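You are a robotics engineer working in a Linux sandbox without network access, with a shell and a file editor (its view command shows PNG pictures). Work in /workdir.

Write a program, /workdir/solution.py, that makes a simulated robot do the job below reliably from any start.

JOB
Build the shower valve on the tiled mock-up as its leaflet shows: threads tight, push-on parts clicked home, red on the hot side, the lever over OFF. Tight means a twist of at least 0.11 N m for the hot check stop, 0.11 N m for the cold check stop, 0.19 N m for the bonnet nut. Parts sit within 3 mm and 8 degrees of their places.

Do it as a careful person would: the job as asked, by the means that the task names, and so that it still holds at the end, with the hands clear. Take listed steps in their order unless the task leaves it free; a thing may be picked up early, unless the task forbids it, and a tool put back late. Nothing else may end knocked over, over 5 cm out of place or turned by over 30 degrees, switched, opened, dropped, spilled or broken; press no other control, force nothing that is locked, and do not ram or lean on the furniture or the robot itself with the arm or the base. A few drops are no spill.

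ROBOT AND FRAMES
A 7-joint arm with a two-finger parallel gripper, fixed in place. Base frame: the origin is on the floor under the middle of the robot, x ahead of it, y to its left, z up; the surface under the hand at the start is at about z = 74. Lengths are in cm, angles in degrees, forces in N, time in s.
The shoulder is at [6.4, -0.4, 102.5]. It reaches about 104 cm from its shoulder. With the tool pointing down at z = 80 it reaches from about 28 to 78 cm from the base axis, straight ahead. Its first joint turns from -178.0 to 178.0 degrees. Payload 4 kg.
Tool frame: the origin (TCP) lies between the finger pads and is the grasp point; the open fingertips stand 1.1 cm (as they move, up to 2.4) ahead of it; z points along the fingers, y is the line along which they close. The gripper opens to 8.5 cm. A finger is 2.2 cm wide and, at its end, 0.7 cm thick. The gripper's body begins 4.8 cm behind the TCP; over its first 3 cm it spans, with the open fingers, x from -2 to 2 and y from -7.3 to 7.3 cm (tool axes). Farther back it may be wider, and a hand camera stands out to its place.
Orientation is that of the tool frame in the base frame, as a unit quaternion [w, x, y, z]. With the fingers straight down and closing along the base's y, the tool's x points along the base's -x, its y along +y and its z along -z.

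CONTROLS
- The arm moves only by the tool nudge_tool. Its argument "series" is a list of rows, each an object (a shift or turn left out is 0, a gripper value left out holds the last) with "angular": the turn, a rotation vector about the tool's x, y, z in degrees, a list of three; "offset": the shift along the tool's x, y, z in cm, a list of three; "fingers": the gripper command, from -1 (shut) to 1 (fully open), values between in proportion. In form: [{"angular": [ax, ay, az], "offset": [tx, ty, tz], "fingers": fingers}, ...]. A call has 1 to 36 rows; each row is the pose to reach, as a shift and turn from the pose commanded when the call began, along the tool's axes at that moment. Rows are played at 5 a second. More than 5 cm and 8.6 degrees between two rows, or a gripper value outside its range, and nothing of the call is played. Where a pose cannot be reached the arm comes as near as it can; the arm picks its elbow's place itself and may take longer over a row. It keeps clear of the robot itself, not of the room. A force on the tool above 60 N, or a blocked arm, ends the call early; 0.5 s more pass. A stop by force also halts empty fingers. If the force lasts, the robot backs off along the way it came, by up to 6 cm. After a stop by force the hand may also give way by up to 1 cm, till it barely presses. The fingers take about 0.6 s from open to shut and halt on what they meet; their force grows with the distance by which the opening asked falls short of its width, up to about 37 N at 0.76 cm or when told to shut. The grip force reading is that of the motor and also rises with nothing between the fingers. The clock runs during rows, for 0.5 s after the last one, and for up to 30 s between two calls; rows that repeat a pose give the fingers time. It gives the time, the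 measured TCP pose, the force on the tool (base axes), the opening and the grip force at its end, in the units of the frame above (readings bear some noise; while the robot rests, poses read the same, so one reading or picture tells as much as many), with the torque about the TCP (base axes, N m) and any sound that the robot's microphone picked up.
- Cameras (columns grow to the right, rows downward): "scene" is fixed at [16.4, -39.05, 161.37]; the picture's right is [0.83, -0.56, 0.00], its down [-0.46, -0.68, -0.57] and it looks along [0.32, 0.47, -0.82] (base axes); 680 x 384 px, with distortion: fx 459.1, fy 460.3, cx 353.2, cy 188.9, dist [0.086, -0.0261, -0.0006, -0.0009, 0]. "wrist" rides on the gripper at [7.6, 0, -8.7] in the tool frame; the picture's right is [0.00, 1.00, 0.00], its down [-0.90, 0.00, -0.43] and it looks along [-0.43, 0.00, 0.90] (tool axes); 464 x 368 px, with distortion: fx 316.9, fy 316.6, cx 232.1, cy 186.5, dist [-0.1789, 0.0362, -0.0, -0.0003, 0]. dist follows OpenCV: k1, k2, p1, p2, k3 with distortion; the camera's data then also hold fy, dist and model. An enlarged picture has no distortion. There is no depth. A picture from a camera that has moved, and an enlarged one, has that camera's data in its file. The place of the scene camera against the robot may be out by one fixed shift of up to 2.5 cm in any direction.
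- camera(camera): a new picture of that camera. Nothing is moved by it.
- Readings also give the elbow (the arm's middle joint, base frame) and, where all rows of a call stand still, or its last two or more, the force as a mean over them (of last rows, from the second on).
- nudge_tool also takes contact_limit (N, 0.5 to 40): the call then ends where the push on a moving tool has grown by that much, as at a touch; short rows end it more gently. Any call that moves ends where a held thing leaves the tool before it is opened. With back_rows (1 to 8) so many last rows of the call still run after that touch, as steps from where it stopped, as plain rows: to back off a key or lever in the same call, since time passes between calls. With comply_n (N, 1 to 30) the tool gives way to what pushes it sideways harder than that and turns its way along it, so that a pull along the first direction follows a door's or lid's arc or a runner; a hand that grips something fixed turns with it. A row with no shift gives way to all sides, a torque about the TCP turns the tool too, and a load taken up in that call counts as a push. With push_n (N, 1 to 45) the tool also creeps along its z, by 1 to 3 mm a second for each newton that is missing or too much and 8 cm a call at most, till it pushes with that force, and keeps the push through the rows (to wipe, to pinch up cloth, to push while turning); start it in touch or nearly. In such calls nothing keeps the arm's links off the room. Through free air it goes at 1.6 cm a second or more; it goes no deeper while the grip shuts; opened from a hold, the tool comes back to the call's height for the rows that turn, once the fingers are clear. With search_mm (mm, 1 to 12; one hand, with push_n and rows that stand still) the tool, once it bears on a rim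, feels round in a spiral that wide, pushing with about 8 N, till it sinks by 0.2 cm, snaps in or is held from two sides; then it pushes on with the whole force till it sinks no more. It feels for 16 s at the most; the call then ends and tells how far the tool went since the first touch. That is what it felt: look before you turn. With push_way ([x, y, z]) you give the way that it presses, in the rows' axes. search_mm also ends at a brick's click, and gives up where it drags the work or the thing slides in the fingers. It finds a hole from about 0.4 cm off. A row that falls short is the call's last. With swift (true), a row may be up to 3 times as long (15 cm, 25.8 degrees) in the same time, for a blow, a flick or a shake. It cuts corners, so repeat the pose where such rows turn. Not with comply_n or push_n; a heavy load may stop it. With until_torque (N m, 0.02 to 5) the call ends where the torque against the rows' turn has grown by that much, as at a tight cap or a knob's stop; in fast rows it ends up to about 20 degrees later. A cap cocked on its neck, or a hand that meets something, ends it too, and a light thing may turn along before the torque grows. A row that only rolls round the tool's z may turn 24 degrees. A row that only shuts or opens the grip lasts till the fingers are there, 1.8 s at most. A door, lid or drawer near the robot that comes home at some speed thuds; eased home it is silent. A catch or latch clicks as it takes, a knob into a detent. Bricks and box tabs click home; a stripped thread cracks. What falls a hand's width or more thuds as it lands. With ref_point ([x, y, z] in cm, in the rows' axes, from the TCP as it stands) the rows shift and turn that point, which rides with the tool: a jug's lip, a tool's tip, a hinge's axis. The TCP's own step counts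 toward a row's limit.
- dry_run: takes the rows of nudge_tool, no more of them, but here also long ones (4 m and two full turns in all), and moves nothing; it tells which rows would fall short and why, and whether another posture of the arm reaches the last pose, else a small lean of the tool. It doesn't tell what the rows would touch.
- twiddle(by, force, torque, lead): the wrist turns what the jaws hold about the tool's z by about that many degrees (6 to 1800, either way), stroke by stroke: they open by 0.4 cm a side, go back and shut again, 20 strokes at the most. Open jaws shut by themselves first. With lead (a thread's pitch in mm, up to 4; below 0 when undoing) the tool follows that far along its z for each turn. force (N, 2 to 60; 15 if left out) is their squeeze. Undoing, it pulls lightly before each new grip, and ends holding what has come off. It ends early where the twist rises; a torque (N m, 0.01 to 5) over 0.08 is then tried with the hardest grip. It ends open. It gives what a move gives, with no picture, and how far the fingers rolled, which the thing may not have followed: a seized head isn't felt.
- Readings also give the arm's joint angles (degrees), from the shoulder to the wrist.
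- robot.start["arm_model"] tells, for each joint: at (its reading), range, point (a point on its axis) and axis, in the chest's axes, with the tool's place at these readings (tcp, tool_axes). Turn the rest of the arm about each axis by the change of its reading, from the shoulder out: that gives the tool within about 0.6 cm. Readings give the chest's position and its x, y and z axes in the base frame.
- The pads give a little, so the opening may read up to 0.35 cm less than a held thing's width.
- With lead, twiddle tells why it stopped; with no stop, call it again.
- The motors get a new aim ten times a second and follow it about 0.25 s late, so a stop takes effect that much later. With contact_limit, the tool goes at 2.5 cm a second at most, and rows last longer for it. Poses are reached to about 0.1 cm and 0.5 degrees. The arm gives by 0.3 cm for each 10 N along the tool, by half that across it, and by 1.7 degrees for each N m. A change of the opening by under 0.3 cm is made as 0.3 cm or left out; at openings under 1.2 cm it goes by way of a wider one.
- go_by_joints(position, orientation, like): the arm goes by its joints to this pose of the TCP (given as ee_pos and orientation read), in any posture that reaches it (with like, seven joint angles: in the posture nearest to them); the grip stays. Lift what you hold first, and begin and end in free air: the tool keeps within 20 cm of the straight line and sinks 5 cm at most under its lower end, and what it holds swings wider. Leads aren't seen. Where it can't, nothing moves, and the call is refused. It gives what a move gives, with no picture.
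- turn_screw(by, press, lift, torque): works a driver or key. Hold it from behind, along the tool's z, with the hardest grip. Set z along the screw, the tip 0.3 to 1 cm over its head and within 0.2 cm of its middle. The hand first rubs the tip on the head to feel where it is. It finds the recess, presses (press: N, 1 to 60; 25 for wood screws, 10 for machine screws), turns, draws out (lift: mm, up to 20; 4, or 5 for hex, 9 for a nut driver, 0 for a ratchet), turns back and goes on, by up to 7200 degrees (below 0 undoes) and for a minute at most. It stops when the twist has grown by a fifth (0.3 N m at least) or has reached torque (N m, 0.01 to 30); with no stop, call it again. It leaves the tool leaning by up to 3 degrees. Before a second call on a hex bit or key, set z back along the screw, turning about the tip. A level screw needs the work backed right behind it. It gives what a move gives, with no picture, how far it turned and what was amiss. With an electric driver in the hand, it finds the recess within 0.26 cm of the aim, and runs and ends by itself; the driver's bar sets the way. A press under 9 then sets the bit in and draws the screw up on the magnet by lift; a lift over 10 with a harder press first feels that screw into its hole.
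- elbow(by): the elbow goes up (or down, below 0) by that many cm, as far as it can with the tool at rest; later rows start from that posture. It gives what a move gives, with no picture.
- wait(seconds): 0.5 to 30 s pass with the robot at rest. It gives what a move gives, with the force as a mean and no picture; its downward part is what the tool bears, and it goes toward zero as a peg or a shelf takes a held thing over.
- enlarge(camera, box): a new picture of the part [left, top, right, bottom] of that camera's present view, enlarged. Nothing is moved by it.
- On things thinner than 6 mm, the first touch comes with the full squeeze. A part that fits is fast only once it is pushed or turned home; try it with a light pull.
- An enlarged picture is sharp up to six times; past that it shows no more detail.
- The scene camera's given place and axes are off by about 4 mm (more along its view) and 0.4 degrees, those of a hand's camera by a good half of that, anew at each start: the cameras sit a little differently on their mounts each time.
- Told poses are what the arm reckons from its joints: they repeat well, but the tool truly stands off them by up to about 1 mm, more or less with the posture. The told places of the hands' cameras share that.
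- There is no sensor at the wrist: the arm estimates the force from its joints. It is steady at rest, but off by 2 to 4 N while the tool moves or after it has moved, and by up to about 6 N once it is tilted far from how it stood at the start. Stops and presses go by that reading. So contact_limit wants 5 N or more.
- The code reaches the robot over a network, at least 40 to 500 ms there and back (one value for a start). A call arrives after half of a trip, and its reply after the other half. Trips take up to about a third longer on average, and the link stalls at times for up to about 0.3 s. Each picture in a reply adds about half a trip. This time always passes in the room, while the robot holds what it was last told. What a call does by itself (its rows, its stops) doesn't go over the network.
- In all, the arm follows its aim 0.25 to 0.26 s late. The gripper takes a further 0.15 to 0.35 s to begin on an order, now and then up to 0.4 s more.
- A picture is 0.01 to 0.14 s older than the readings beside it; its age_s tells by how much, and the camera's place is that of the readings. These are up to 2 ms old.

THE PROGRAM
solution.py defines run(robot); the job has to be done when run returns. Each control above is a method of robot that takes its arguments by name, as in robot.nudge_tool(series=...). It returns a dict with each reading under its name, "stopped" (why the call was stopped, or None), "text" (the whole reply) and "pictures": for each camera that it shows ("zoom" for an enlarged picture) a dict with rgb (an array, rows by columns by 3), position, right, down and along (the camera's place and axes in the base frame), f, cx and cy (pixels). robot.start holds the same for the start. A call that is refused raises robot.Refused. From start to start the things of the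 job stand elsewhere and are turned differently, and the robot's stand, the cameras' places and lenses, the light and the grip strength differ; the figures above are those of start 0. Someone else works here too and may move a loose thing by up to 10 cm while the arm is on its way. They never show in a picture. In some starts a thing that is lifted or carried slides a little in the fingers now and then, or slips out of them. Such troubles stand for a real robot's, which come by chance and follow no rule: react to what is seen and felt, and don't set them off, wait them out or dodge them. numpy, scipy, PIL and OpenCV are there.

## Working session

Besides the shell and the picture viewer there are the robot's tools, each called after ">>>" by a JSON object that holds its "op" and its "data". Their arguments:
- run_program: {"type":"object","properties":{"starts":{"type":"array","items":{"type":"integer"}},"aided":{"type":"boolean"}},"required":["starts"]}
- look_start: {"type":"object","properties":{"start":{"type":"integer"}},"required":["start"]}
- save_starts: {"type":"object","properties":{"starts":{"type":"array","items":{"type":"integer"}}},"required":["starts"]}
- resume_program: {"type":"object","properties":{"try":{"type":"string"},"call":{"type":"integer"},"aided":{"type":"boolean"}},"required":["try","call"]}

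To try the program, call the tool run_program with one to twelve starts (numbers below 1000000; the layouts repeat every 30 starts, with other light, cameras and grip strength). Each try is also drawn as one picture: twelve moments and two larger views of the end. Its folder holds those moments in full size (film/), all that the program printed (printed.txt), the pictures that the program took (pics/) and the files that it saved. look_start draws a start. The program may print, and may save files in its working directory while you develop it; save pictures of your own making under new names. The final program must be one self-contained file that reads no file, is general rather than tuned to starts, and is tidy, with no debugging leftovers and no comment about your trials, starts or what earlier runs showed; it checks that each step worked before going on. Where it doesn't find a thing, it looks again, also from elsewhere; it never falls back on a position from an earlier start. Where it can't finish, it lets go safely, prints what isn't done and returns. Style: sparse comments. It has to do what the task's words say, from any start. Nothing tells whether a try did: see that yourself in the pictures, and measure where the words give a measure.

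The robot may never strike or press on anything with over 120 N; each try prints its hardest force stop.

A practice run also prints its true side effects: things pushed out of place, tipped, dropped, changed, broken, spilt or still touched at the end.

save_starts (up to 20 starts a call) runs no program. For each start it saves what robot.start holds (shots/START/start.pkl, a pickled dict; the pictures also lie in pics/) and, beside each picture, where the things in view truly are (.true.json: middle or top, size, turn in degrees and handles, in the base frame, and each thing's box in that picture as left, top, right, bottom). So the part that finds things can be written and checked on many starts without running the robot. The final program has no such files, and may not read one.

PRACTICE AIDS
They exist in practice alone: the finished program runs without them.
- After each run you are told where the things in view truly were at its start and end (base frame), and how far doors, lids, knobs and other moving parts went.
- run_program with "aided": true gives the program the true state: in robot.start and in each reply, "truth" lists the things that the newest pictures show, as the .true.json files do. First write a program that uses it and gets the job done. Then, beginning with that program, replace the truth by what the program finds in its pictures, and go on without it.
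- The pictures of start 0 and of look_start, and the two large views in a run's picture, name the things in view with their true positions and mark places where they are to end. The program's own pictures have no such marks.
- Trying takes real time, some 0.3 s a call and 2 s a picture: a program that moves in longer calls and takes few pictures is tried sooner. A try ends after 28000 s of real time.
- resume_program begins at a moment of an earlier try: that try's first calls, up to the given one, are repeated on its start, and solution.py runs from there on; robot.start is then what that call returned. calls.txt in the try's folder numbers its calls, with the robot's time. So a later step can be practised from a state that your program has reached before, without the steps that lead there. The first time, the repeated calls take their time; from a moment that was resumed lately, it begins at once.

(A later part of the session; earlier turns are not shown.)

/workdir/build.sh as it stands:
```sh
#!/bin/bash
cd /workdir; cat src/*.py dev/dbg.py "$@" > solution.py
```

>>> {"op": "run_program", "data": {"starts": [178,213,225,261,335,350,221,338], "aided": true}}

```text
start 178: the program ran to its end; ended at 42 s after 29 calls; force stops 0; side effects: none; picture: runs/046_start178/film.png
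truly, at the start (base frame, cm): scald limit ring middle [30.6, -39.7, 74.8], turned 54.0 degrees; chrome sleeve middle [55.0, -62.3, 76.5], turned -38.0 degrees; shower trim plate middle [57.6, -9.2, 75.6], turned -1.0 degrees; hot check stop middle [42.1, -61.3, 75.0], turned 147.0 degrees; cold check stop middle [47.2, -60.6, 75.0], turned -38.0 degrees; mixer cartridge middle [29.9, -57.9, 75.7], turned 120.0 degrees; bonnet nut middle [41.5, -50.3, 75.3], turned 54.0 degrees; handle spline middle [35.3, -46.5, 74.9], turned 156.0 degrees; shower lever middle [43.5, -27.3, 75.8], turned -75.0 degrees; index cap middle [37.1, -38.5, 74.7], turned -154.0 degrees
truly, at the end (base frame, cm): scald limit ring middle [30.6, -39.7, 74.8], turned 54.0 degrees; chrome sleeve middle [55.0, -62.3, 76.5], turned -38.0 degrees; shower trim plate middle [57.6, -9.2, 75.6], turned -1.0 degrees; hot check stop middle [42.1, -61.3, 75.0], turned 147.0 degrees; cold check stop middle [47.2, -60.6, 75.0], turned -38.0 degrees; mixer cartridge middle [29.9, -57.9, 75.7], turned 120.0 degrees; bonnet nut middle [41.5, -50.3, 75.3], turned 54.0 degrees; handle spline middle [35.3, -46.5, 74.9], turned 156.0 degrees; shower lever middle [43.5, -27.3, 75.8], turned -75.0 degrees; index cap middle [37.1, -38.5, 74.7], turned -154.0 degrees; shower valve leaflet middle [77.3, -46.2, 87.3], turned -134.0 degrees
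spot 0.84 [ 54. -35.] -45
spot 0.59 [65.5 29.5] None
spot 0.50 [70.5 27. ] None
spot 0.50 [73.5 24. ] None
spot 0.41 [77.  8.] None
spot 0.72 [ 55.5 -36.5] -45
found [ 55.15 -36.73  79.8 ] -44.93

start 213: the program ran to its end; ended at 52 s after 35 calls; force stops 0; side effects: none; picture: runs/046_start213/film.png
truly, at the start (base frame, cm): scald limit ring middle [26.7, -35.9, 74.8], turned 121.0 degrees; chrome sleeve middle [8.5, -57.2, 76.5], turned 59.0 degrees; shower trim plate middle [49.5, -20.7, 75.6], turned -39.0 degrees; hot check stop middle [23.2, -67.5, 75.0], turned 13.0 degrees; cold check stop middle [35.1, -64.2, 75.0], turned 131.0 degrees; mixer cartridge middle [30.8, -79.8, 75.7], turned -171.0 degrees; bonnet nut middle [21.1, -60.4, 75.3], turned -91.0 degrees; shower lever middle [64.0, -33.7, 75.8], turned 120.0 degrees; index cap middle [27.6, -40.9, 74.7], turned -145.0 degrees; air fill nipple middle [71.6, -9.0, 77.4], turned -135.0 degrees; hammer arrestor middle [76.5, -14.0, 78.9], turned -135.0 degrees; test gauge middle [81.5, -18.9, 78.6], turned -135.0 degrees; blue riser pipe middle [76.2, -4.4, 77.6], turned -135.0 degrees; red riser pipe middle [81.2, -9.3, 77.6], turned -135.0 degrees; white riser pipe middle [86.1, -14.3, 77.6], turned -135.0 degrees
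truly, at the end (base frame, cm): scald limit ring middle [26.7, -35.9, 74.8], turned 121.0 degrees; chrome sleeve middle [8.5, -57.2, 76.5], turned 59.0 degrees; shower trim plate middle [49.5, -20.7, 75.6], turned -39.0 degrees; hot check stop middle [23.2, -67.5, 75.0], turned 13.0 degrees; cold check stop middle [35.1, -64.2, 75.0], turned 131.0 degrees; mixer cartridge middle [30.8, -79.8, 75.7], turned -171.0 degrees; bonnet nut middle [21.1, -60.4, 75.3], turned -91.0 degrees; shower lever middle [64.0, -33.7, 75.8], turned 120.0 degrees; index cap middle [27.6, -40.9, 74.7], turned -145.0 degrees; shower valve leaflet middle [62.8, -68.3, 87.3], turned -133.0 degrees
spot 0.89 [ 44.  -47.5] -45
spot 0.34 [44.   5.5] 54
spot 0.31 [44.  -5.5] 39
spot 0.25 [96.   0.5] 9
spot 0.31 [51.5  8.5] None
spot 0.40 [ 36.5 -35. ] -57
spot 0.83 [ 45.5 -47. ] -42
found [ 44.52 -47.39  79.8 ] -45.06

start 225: the program ran to its end; ended at 42 s after 27 calls; force stops 0; side effects: none; picture: runs/046_start225/film.png
truly, at the start (base frame, cm): scald limit ring middle [68.8, -9.5, 74.8], turned 97.0 degrees; chrome sleeve middle [48.2, -3.6, 76.5], turned -25.0 degrees; shower trim plate middle [62.4, 28.5, 75.6], turned 53.0 degrees; hot check stop middle [74.9, -29.4, 75.0], turned 25.0 degrees; cold check stop middle [66.9, -35.2, 75.0], turned 164.0 degrees; mixer cartridge middle [61.2, -16.7, 75.7], turned -33.0 degrees; bonnet nut middle [35.3, -16.5, 75.3], turned -173.0 degrees; handle spline middle [72.4, -15.1, 74.9], turned -144.0 degrees; shower lever middle [84.2, 27.8, 75.8], turned 152.0 degrees; index cap middle [50.4, -11.2, 74.7], turned -149.0 degrees
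truly, at the end (base frame, cm): scald limit ring middle [68.8, -9.5, 74.8], turned 97.0 degrees; chrome sleeve middle [48.2, -3.6, 76.5], turned -25.0 degrees; shower trim plate middle [62.4, 28.5, 75.6], turned 53.0 degrees; hot check stop middle [74.9, -29.4, 75.0], turned 25.0 degrees; cold check stop middle [66.9, -35.2, 75.0], turned 164.0 degrees; mixer cartridge middle [61.2, -16.7, 75.7], turned -33.0 degrees; bonnet nut middle [35.3, -16.5, 75.3], turned -173.0 degrees; handle spline middle [72.4, -15.1, 74.9], turned -144.0 degrees; index cap middle [50.4, -11.2, 74.7], turned -149.0 degrees; shower valve leaflet middle [90.9, -3.6, 87.3], turned -87.0 degrees
spot 0.74 [67.5  3.5] 3
spot 0.42 [48.5 10.5] -36
spot 0.66 [65.  4.] None
spot 0.87 [65.   3.5] 0
found [65.    3.02 79.8 ] -0.0

start 261: the program ran to its end; ended at 39 s after 23 calls; force stops 0; side effects: none; picture: runs/046_start261/film.png
truly, at the start (base frame, cm): scald limit ring middle [47.9, 20.0, 74.8], turned 171.0 degrees; chrome sleeve middle [39.1, 22.3, 76.5], turned -176.0 degrees; shower trim plate middle [53.1, 55.1, 75.6], turned 134.0 degrees; hot check stop middle [62.1, 13.3, 75.0], turned -101.0 degrees; cold check stop middle [67.6, 10.7, 75.0], turned 100.0 degrees; mixer cartridge middle [51.8, -2.0, 75.7], turned 171.0 degrees; bonnet nut middle [62.8, -1.9, 75.3], turned 157.0 degrees; handle spline middle [49.4, 15.1, 74.9], turned -78.0 degrees; shower lever middle [69.8, 50.1, 75.8], turned 14.0 degrees; index cap middle [73.8, 14.2, 74.7], turned -25.0 degrees
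truly, at the end (base frame, cm): scald limit ring middle [47.9, 20.0, 74.8], turned 171.0 degrees; chrome sleeve middle [39.1, 22.3, 76.5], turned -176.0 degrees; shower trim plate middle [53.1, 55.1, 75.6], turned 134.0 degrees; hot check stop middle [62.1, 13.3, 75.0], turned -101.0 degrees; cold check stop middle [67.6, 10.7, 75.0], turned 100.0 degrees; bonnet nut middle [62.8, -1.9, 75.3], turned 157.0 degrees; handle spline middle [49.4, 15.1, 74.9], turned -78.0 degrees; shower lever middle [69.8, 50.1, 75.8], turned 14.0 degrees; index cap middle [73.8, 14.2, 74.7], turned -25.0 degrees; shower valve leaflet middle [88.9, 28.0, 87.3], turned -90.0 degrees
spot 0.89 [61. 28.] -3
spot 0.84 [59.5 28. ] -3
found [59.97 27.97 79.8 ] -0.02

start 335: the program ran to its end; ended at 53 s after 28 calls; force stops 0; side effects: none; picture: runs/046_start335/film.png
truly, at the start (base frame, cm): scald limit ring middle [52.1, -20.7, 74.8], turned -89.0 degrees; chrome sleeve middle [45.4, -11.4, 76.5], turned -36.0 degrees; shower trim plate middle [46.3, 18.8, 75.6], turned 108.0 degrees; hot check stop middle [60.2, -20.6, 75.0], turned -118.0 degrees; cold check stop middle [56.2, -38.7, 75.0], turned -16.0 degrees; mixer cartridge middle [82.1, -19.7, 75.7], turned -105.0 degrees; bonnet nut middle [71.1, -19.0, 75.3], turned -153.0 degrees; handle spline middle [83.6, -31.9, 74.9], turned -146.0 degrees; shower lever middle [72.3, 19.5, 75.8], turned -166.0 degrees; index cap middle [53.1, -33.4, 74.7], turned -99.0 degrees
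truly, at the end (base frame, cm): shower trim plate middle [46.3, 18.8, 75.6], turned 108.0 degrees; hot check stop middle [60.2, -20.6, 75.0], turned -118.0 degrees; cold check stop middle [56.2, -38.7, 75.0], turned -16.0 degrees; handle spline middle [83.6, -31.9, 74.9], turned -146.0 degrees; shower lever middle [72.3, 19.5, 75.8], turned -166.0 degrees; shower valve leaflet middle [91.3, 11.2, 87.3], turned -88.0 degrees
spot 0.89 [65.  3.] 3
spot 0.41 [48. 10.] -36
spot 0.66 [65.   4.5] None
spot 0.87 [65.5  3.5] -3
found [64.95  2.97 79.8 ] -0.07

start 350: the program ran to its end; ended at 39 s after 24 calls; force stops 0; side effects: none; picture: runs/046_start350/film.png
truly, at the start (base frame, cm): scald limit ring middle [68.6, -6.7, 74.8], turned 123.0 degrees; chrome sleeve middle [56.1, -15.7, 76.5], turned 24.0 degrees; shower trim plate middle [65.4, 37.5, 75.6], turned 67.0 degrees; hot check stop middle [46.9, 26.7, 75.0], turned 56.0 degrees; cold check stop middle [69.8, -17.7, 75.0], turned 43.0 degrees; mixer cartridge middle [68.7, -34.4, 75.7], turned 135.0 degrees; bonnet nut middle [55.1, -25.9, 75.3], turned -175.0 degrees; handle spline middle [62.9, -14.6, 74.9], turned -51.0 degrees; shower lever middle [73.6, 9.0, 75.8], turned -11.0 degrees; index cap middle [73.6, -0.9, 74.7], turned 158.0 degrees; air fill nipple middle [52.0, 54.2, 77.4], turned -90.0 degrees; hammer arrestor middle [59.0, 54.2, 78.9], turned -90.0 degrees
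truly, at the end (base frame, cm): scald limit ring middle [68.6, -6.7, 74.8], turned 123.0 degrees; chrome sleeve middle [56.1, -15.7, 76.5], turned 24.0 degrees; shower trim plate middle [65.4, 37.5, 75.6], turned 67.0 degrees; hot check stop middle [46.9, 26.7, 75.0], turned 56.0 degrees; cold check stop middle [69.8, -17.7, 75.0], turned 43.0 degrees; mixer cartridge middle [68.7, -34.4, 75.7], turned 135.0 degrees; bonnet nut middle [55.1, -25.9, 75.3], turned -175.0 degrees; handle spline middle [62.9, -14.6, 74.9], turned -51.0 degrees; shower lever middle [73.6, 9.0, 75.8], turned -11.0 degrees; index cap middle [73.6, -0.9, 74.7], turned 158.0 degrees; shower valve leaflet middle [88.9, 8.0, 87.3], turned -90.0 degrees
spot 0.88 [59.   8.5] 3
spot 0.48 [59.5  9.5] None
spot 0.82 [60.   8.5] 0
found [59.96  7.97 79.8 ] -0.05

start 221: the program ran to its end; ended at 54 s after 28 calls; force stops 0; side effects: none; picture: runs/046_start221/film.png
truly, at the start (base frame, cm): scald limit ring middle [55.6, -31.0, 74.8], turned 58.0 degrees; chrome sleeve middle [73.5, -46.4, 76.5], turned 46.0 degrees; shower trim plate middle [46.1, 17.7, 75.6], turned -177.0 degrees; hot check stop middle [56.9, -51.1, 75.0], turned 3.0 degrees; cold check stop middle [41.7, -16.9, 75.0], turned -151.0 degrees; mixer cartridge middle [74.9, -3.4, 75.7], turned 75.0 degrees; bonnet nut middle [49.3, -33.3, 75.3], turned -174.0 degrees; handle spline middle [67.3, -29.3, 74.9], turned 97.0 degrees; shower lever middle [87.0, 20.9, 75.8], turned 100.0 degrees; index cap middle [55.2, -23.3, 74.7], turned -18.0 degrees
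truly, at the end (base frame, cm): scald limit ring middle [55.6, -31.0, 74.8], turned 58.0 degrees; chrome sleeve middle [73.5, -46.4, 76.5], turned 46.0 degrees; shower trim plate middle [46.1, 17.7, 75.6], turned -177.0 degrees; hot check stop middle [56.9, -51.1, 75.0], turned 3.0 degrees; cold check stop middle [41.7, -16.9, 75.0], turned -151.0 degrees; mixer cartridge middle [74.9, -3.4, 75.7], turned 75.0 degrees; bonnet nut middle [49.3, -33.3, 75.3], turned -174.0 degrees; handle spline middle [67.3, -29.3, 74.9], turned 97.0 degrees; index cap middle [55.2, -23.3, 74.7], turned -18.0 degrees; shower valve leaflet middle [88.9, -7.0, 87.3], turned -90.0 degrees
spot 0.87 [62.  -5.5] -3
spot 0.36 [42.5  3.5] None
spot 0.46 [60. -5.] None
spot 0.84 [60.  -6.5] 0
found [59.99 -7.   79.8 ] 0.01

start 338: the program ran to its end; ended at 55 s after 33 calls; force stops 0; side effects: none; picture: runs/046_start338/film.png
truly, at the start (base frame, cm): scald limit ring middle [21.1, -59.7, 74.8], turned -95.0 degrees; chrome sleeve middle [34.0, -44.7, 76.5], turned -10.0 degrees; shower trim plate middle [62.0, -10.7, 75.6], turned -100.0 degrees; hot check stop middle [35.9, -71.9, 75.0], turned -34.0 degrees; cold check stop middle [28.4, -60.7, 75.0], turned -88.0 degrees; mixer cartridge middle [40.2, -54.1, 75.7], turned 45.0 degrees; bonnet nut middle [23.8, -39.9, 75.3], turned -9.0 degrees; handle spline middle [52.7, -55.5, 74.9], turned 116.0 degrees; shower lever middle [72.9, -30.0, 75.8], turned -70.0 degrees; index cap middle [35.5, -63.2, 74.7], turned -167.0 degrees
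truly, at the end (base frame, cm): scald limit ring middle [21.1, -59.7, 74.8], turned -95.0 degrees; chrome sleeve middle [34.0, -44.7, 76.5], turned -10.0 degrees; shower trim plate middle [62.0, -10.7, 75.6], turned -100.0 degrees; hot check stop middle [35.9, -71.9, 75.0], turned -34.0 degrees; cold check stop middle [28.4, -60.7, 75.0], turned -88.0 degrees; mixer cartridge middle [40.2, -54.1, 75.7], turned 45.0 degrees; bonnet nut middle [23.8, -39.9, 75.3], turned -9.0 degrees; handle spline middle [52.7, -55.5, 74.9], turned 116.0 degrees; shower lever middle [72.9, -30.0, 75.8], turned -70.0 degrees; index cap middle [35.5, -63.2, 74.7], turned -167.0 degrees; shower valve leaflet middle [75.6, -57.2, 87.3], turned -135.0 degrees
spot 0.73 [ 56.  -35.5] -45
spot 0.42 [82. 43.] None
spot 0.35 [45.5 -3. ] None
spot 0.28 [ 39.  -15.5] None
spot 0.43 [ 45.5 -25.5] -48
spot 0.77 [ 55.5 -36.5] -45
found [ 55.14 -36.69  79.8 ] -45.06
```

```bash
cd /workdir && ./build.sh
```

```text
(no output)
```

>>> {"op": "run_program", "data": {"starts": [178,350,261,335,347,349,238,225,306,231,304,268], "aided": true}}

```text
start 178: the program ran to its end; ended at 957 s after 408 calls; force stops 0; side effects: none; picture: runs/047_start178/film.png
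truly, at the start (base frame, cm): scald limit ring middle [30.6, -39.7, 74.8], turned 54.0 degrees; chrome sleeve middle [55.0, -62.3, 76.5], turned -38.0 degrees; shower trim plate middle [57.6, -9.2, 75.6], turned -1.0 degrees; hot check stop middle [42.1, -61.3, 75.0], turned 147.0 degrees; cold check stop middle [47.2, -60.6, 75.0], turned -38.0 degrees; mixer cartridge middle [29.9, -57.9, 75.7], turned 120.0 degrees; bonnet nut middle [41.5, -50.3, 75.3], turned 54.0 degrees; handle spline middle [35.3, -46.5, 74.9], turned 156.0 degrees; shower lever middle [43.5, -27.3, 75.8], turned -75.0 degrees; index cap middle [37.1, -38.5, 74.7], turned -154.0 degrees
truly, at the end (base frame, cm): chrome sleeve middle [55.1, -36.8, 82.1], turned -32.0 degrees; shower trim plate middle [55.1, -36.8, 81.4], turned -135.0 degrees; shower lever middle [52.9, -34.4, 86.6], turned -136.0 degrees; index cap middle [55.2, -36.8, 88.6], turned 151.0 degrees
The valve is built.

start 350: the program ran to its end; ended at 1043 s after 388 calls; force stops 0; side effects: none; picture: runs/047_start350/film.png
truly, at the start (base frame, cm): scald limit ring middle [68.6, -6.7, 74.8], turned 123.0 degrees; chrome sleeve middle [56.1, -15.7, 76.5], turned 24.0 degrees; shower trim plate middle [65.4, 37.5, 75.6], turned 67.0 degrees; hot check stop middle [46.9, 26.7, 75.0], turned 56.0 degrees; cold check stop middle [69.8, -17.7, 75.0], turned 43.0 degrees; mixer cartridge middle [68.7, -34.4, 75.7], turned 135.0 degrees; bonnet nut middle [55.1, -25.9, 75.3], turned -175.0 degrees; handle spline middle [62.9, -14.6, 74.9], turned -51.0 degrees; shower lever middle [73.6, 9.0, 75.8], turned -11.0 degrees; index cap middle [73.6, -0.9, 74.7], turned 158.0 degrees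; air fill nipple middle [52.0, 54.2, 77.4], turned -90.0 degrees; hammer arrestor middle [59.0, 54.2, 78.9], turned -90.0 degrees
truly, at the end (base frame, cm): chrome sleeve middle [59.9, 8.0, 82.1], turned 89.0 degrees; shower trim plate middle [60.0, 7.9, 81.4], turned -90.0 degrees; shower lever middle [56.8, 8.2, 86.6], turned -93.0 degrees; index cap middle [60.0, 8.0, 88.6], turned 158.0 degrees
The valve is built.

start 261: the program ran to its end; ended at 1111 s after 457 calls; force stops 0; side effects: none; picture: runs/047_start261/film.png
truly, at the start (base frame, cm): scald limit ring middle [47.9, 20.0, 74.8], turned 171.0 degrees; chrome sleeve middle [39.1, 22.3, 76.5], turned -176.0 degrees; shower trim plate middle [53.1, 55.1, 75.6], turned 134.0 degrees; hot check stop middle [62.1, 13.3, 75.0], turned -101.0 degrees; cold check stop middle [67.6, 10.7, 75.0], turned 100.0 degrees; mixer cartridge middle [51.8, -2.0, 75.7], turned 171.0 degrees; bonnet nut middle [62.8, -1.9, 75.3], turned 157.0 degrees; handle spline middle [49.4, 15.1, 74.9], turned -78.0 degrees; shower lever middle [69.8, 50.1, 75.8], turned 14.0 degrees; index cap middle [73.8, 14.2, 74.7], turned -25.0 degrees
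truly, at the end (base frame, cm): chrome sleeve middle [60.0, 28.0, 82.1], turned -161.0 degrees; shower trim plate middle [60.0, 28.0, 81.4], turned -90.0 degrees; shower lever middle [56.8, 28.0, 86.6], turned -91.0 degrees; index cap middle [60.0, 28.0, 88.6], turned -15.0 degrees
scald limit ring: it is not where it was
The valve is built.

start 335: the program ran to its end; ended at 1299 s after 498 calls; force stops 1, the hardest at 60 N; side effects: none; picture: runs/047_start335/film.png
truly, at the start (base frame, cm): scald limit ring middle [52.1, -20.7, 74.8], turned -89.0 degrees; chrome sleeve middle [45.4, -11.4, 76.5], turned -36.0 degrees; shower trim plate middle [46.3, 18.8, 75.6], turned 108.0 degrees; hot check stop middle [60.2, -20.6, 75.0], turned -118.0 degrees; cold check stop middle [56.2, -38.7, 75.0], turned -16.0 degrees; mixer cartridge middle [82.1, -19.7, 75.7], turned -105.0 degrees; bonnet nut middle [71.1, -19.0, 75.3], turned -153.0 degrees; handle spline middle [83.6, -31.9, 74.9], turned -146.0 degrees; shower lever middle [72.3, 19.5, 75.8], turned -166.0 degrees; index cap middle [53.1, -33.4, 74.7], turned -99.0 degrees
truly, at the end (base frame, cm): chrome sleeve middle [65.1, 3.0, 82.1], turned 31.0 degrees; shower trim plate middle [65.1, 2.9, 81.4], turned -90.0 degrees; shower lever middle [61.8, 3.0, 86.6], turned -90.0 degrees; index cap middle [65.0, 3.0, 88.6], turned -58.0 degrees
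mixer cartridge: it is not where it was
chrome sleeve: stopped in row 4: the force on the tool passed its limit at 60 N (the readings are from after the stop); the commanded pose is now the measured one
index cap: the part slipped out of the fingers
The valve is built.

start 347: the program ran to its end; ended at 1160 s after 518 calls; force stops 0; side effects: none; picture: runs/047_start347/film.png
truly, at the start (base frame, cm): scald limit ring middle [79.5, -36.1, 74.8], turned 117.0 degrees; chrome sleeve middle [66.8, -26.5, 76.5], turned 95.0 degrees; shower trim plate middle [39.4, 19.4, 75.6], turned -91.0 degrees; hot check stop middle [64.8, -9.1, 75.0], turned -144.0 degrees; cold check stop middle [45.9, -16.8, 75.0], turned 81.0 degrees; mixer cartridge middle [52.4, -28.1, 75.7], turned -80.0 degrees; bonnet nut middle [41.1, 0.0, 75.3], turned 142.0 degrees; handle spline middle [59.2, -22.2, 74.9], turned -119.0 degrees; shower lever middle [61.0, 27.2, 75.8], turned 166.0 degrees; index cap middle [65.8, -14.8, 74.7], turned 6.0 degrees; air fill nipple middle [52.0, 49.2, 77.4], turned -90.0 degrees; hammer arrestor middle [59.0, 49.2, 78.9], turned -90.0 degrees
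truly, at the end (base frame, cm): chrome sleeve middle [60.0, 3.0, 82.1], turned 164.0 degrees; shower trim plate middle [60.1, 3.1, 81.4], turned -90.0 degrees; shower lever middle [56.7, 3.0, 86.6], turned -90.0 degrees; index cap middle [60.0, 3.0, 88.6], turned 16.0 degrees
cold check stop: the part slipped out of the fingers
cold check stop: it is not where it was
cold check stop: the part slipped out of the fingers
trim plate: the part slipped out of the fingers
The valve is built.

start 349: the program ran to its end; ended at 954 s after 401 calls; force stops 0; side effects: none; picture: runs/047_start349/film.png
truly, at the start (base frame, cm): scald limit ring middle [56.6, -33.0, 74.8], turned -59.0 degrees; chrome sleeve middle [72.7, -5.5, 76.5], turned -23.0 degrees; shower trim plate middle [43.2, 34.6, 75.6], turned -160.0 degrees; hot check stop middle [65.6, -10.0, 75.0], turned 107.0 degrees; cold check stop middle [57.8, -19.0, 75.0], turned 39.0 degrees; mixer cartridge middle [63.8, -25.6, 75.7], turned 88.0 degrees; bonnet nut middle [71.6, -15.7, 75.3], turned -92.0 degrees; handle spline middle [36.5, 0.4, 74.9], turned 133.0 degrees; shower lever middle [66.3, 37.5, 75.8], turned 123.0 degrees; index cap middle [57.6, -9.9, 74.7], turned -156.0 degrees
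truly, at the end (base frame, cm): chrome sleeve middle [60.0, 8.0, 82.1], turned 42.0 degrees; shower trim plate middle [60.0, 8.0, 81.4], turned -90.0 degrees; shower lever middle [56.7, 8.0, 86.6], turned -90.0 degrees; index cap middle [60.0, 8.0, 88.6], turned -146.0 degrees
The valve is built.

start 238: the program ran to its end; ended at 1033 s after 418 calls; force stops 0; side effects: none; picture: runs/047_start238/film.png
truly, at the start (base frame, cm): scald limit ring middle [30.6, -39.7, 74.8], turned 54.0 degrees; chrome sleeve middle [55.0, -62.3, 76.5], turned -38.0 degrees; shower trim plate middle [57.6, -9.2, 75.6], turned -1.0 degrees; hot check stop middle [42.1, -61.3, 75.0], turned 147.0 degrees; cold check stop middle [47.2, -60.6, 75.0], turned -38.0 degrees; mixer cartridge middle [29.9, -57.9, 75.7], turned 120.0 degrees; bonnet nut middle [41.5, -50.3, 75.3], turned 54.0 degrees; handle spline middle [35.3, -46.5, 74.9], turned 156.0 degrees; shower lever middle [43.5, -27.3, 75.8], turned -75.0 degrees; index cap middle [37.1, -38.5, 74.7], turned -154.0 degrees
truly, at the end (base frame, cm): chrome sleeve middle [55.1, -36.8, 82.1], turned -31.0 degrees; shower trim plate middle [55.1, -36.9, 81.4], turned -135.0 degrees; shower lever middle [53.0, -34.4, 86.6], turned -138.0 degrees; index cap middle [55.2, -36.8, 88.6], turned 151.0 degrees
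The valve is built.

start 225: the program ran to its end; ended at 1027 s after 434 calls; force stops 1, the hardest at 60 N; side effects: none; picture: runs/047_start225/film.png
truly, at the start (base frame, cm): scald limit ring middle [68.8, -9.5, 74.8], turned 97.0 degrees; chrome sleeve middle [48.2, -3.6, 76.5], turned -25.0 degrees; shower trim plate middle [62.4, 28.5, 75.6], turned 53.0 degrees; hot check stop middle [74.9, -29.4, 75.0], turned 25.0 degrees; cold check stop middle [66.9, -35.2, 75.0], turned 164.0 degrees; mixer cartridge middle [61.2, -16.7, 75.7], turned -33.0 degrees; bonnet nut middle [35.3, -16.5, 75.3], turned -173.0 degrees; handle spline middle [72.4, -15.1, 74.9], turned -144.0 degrees; shower lever middle [84.2, 27.8, 75.8], turned 152.0 degrees; index cap middle [50.4, -11.2, 74.7], turned -149.0 degrees
truly, at the end (base frame, cm): chrome sleeve middle [65.0, 3.0, 82.1], turned 18.0 degrees; shower trim plate middle [65.0, 3.0, 81.4], turned -91.0 degrees; shower lever middle [61.7, 2.9, 86.6], turned -89.0 degrees; index cap middle [65.0, 3.0, 88.6], turned -139.0 degrees
The valve is built.

start 306: the program ran to its end; ended at 1333 s after 533 calls; force stops 1, the hardest at 60 N; side effects: none; picture: runs/047_start306/film.png
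truly, at the start (base frame, cm): scald limit ring middle [15.8, -52.0, 74.8], turned -86.0 degrees; chrome sleeve middle [39.7, -61.8, 76.5], turned 113.0 degrees; shower trim plate middle [58.4, -17.0, 75.6], turned 70.0 degrees; hot check stop middle [23.8, -67.9, 75.0], turned 166.0 degrees; cold check stop middle [30.0, -51.7, 75.0], turned 44.0 degrees; mixer cartridge middle [30.1, -29.0, 75.7], turned -27.0 degrees; bonnet nut middle [16.7, -43.4, 75.3], turned 53.0 degrees; handle spline middle [21.8, -37.5, 74.9], turned -177.0 degrees; shower lever middle [82.2, -19.1, 75.8], turned 79.0 degrees; index cap middle [32.0, -47.6, 74.7], turned -92.0 degrees
truly, at the end (base frame, cm): chrome sleeve middle [51.6, -40.2, 82.1], turned 150.0 degrees; shower trim plate middle [51.6, -40.3, 81.4], turned -135.0 degrees; shower lever middle [49.3, -38.0, 86.6], turned -135.0 degrees; index cap middle [51.6, -40.3, 88.6], turned 174.0 degrees
bonnet nut: the part slipped out of the fingers
chrome sleeve: stopped in row 2: the force on the tool passed its limit at 60 N (the readings are from after the stop); the commanded pose is now the measured one
index cap: the part slipped out of the fingers
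The valve is built.

start 231: the program ran to its end; ended at 1226 s after 493 calls; force stops 0; side effects: none; picture: runs/047_start231/film.png
truly, at the start (base frame, cm): scald limit ring middle [47.9, 20.0, 74.8], turned 171.0 degrees; chrome sleeve middle [39.1, 22.3, 76.5], turned -176.0 degrees; shower trim plate middle [53.1, 55.1, 75.6], turned 134.0 degrees; hot check stop middle [62.1, 13.3, 75.0], turned -101.0 degrees; cold check stop middle [67.6, 10.7, 75.0], turned 100.0 degrees; mixer cartridge middle [51.8, -2.0, 75.7], turned 171.0 degrees; bonnet nut middle [62.8, -1.9, 75.3], turned 157.0 degrees; handle spline middle [49.4, 15.1, 74.9], turned -78.0 degrees; shower lever middle [69.8, 50.1, 75.8], turned 14.0 degrees; index cap middle [73.8, 14.2, 74.7], turned -25.0 degrees
truly, at the end (base frame, cm): chrome sleeve middle [60.0, 28.0, 82.1], turned -161.0 degrees; shower trim plate middle [60.0, 27.9, 81.4], turned -90.0 degrees; shower lever middle [56.8, 28.1, 86.6], turned -91.0 degrees; index cap middle [60.0, 28.0, 88.6], turned -15.0 degrees
scald limit ring: it is not where it was
The valve is built.

start 304: the program ran to its end; ended at 980 s after 415 calls; force stops 0; side effects: none; picture: runs/047_start304/film.png
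truly, at the start (base frame, cm): scald limit ring middle [71.4, -8.3, 74.8], turned 132.0 degrees; chrome sleeve middle [54.2, -20.7, 76.5], turned -128.0 degrees; shower trim plate middle [57.0, 27.5, 75.6], turned 43.0 degrees; hot check stop middle [46.7, -17.8, 75.0], turned 144.0 degrees; cold check stop middle [65.5, -13.4, 75.0], turned 12.0 degrees; mixer cartridge middle [52.9, -10.9, 75.7], turned -175.0 degrees; bonnet nut middle [63.1, -27.6, 75.3], turned 147.0 degrees; handle spline middle [46.6, -3.4, 74.9], turned 174.0 degrees; shower lever middle [77.5, 25.6, 75.8], turned -134.0 degrees; index cap middle [46.1, -22.8, 74.7], turned 85.0 degrees
truly, at the end (base frame, cm): chrome sleeve middle [60.0, 8.0, 82.1], turned -62.0 degrees; shower trim plate middle [60.0, 8.0, 81.4], turned -90.0 degrees; shower lever middle [56.8, 8.0, 86.6], turned -90.0 degrees; index cap middle [60.0, 8.0, 88.6], turned 115.0 degrees
The valve is built.

start 268: the program ran to its end; ended at 1150 s after 428 calls; force stops 0; side effects: none; picture: runs/047_start268/film.png
truly, at the start (base frame, cm): scald limit ring middle [30.6, -39.7, 74.8], turned 54.0 degrees; chrome sleeve middle [55.0, -62.3, 76.5], turned -38.0 degrees; shower trim plate middle [57.6, -9.2, 75.6], turned -1.0 degrees; hot check stop middle [42.1, -61.3, 75.0], turned 147.0 degrees; cold check stop middle [47.2, -60.6, 75.0], turned -38.0 degrees; mixer cartridge middle [29.9, -57.9, 75.7], turned 120.0 degrees; bonnet nut middle [41.5, -50.3, 75.3], turned 54.0 degrees; handle spline middle [35.3, -46.5, 74.9], turned 156.0 degrees; shower lever middle [43.5, -27.3, 75.8], turned -75.0 degrees; index cap middle [37.1, -38.5, 74.7], turned -154.0 degrees
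truly, at the end (base frame, cm): chrome sleeve middle [55.2, -36.8, 82.1], turned -30.0 degrees; shower trim plate middle [55.2, -36.8, 81.4], turned -134.0 degrees; shower lever middle [52.9, -34.4, 86.6], turned -136.0 degrees; index cap middle [55.2, -36.8, 88.6], turned 151.0 degrees
The valve is built.
```

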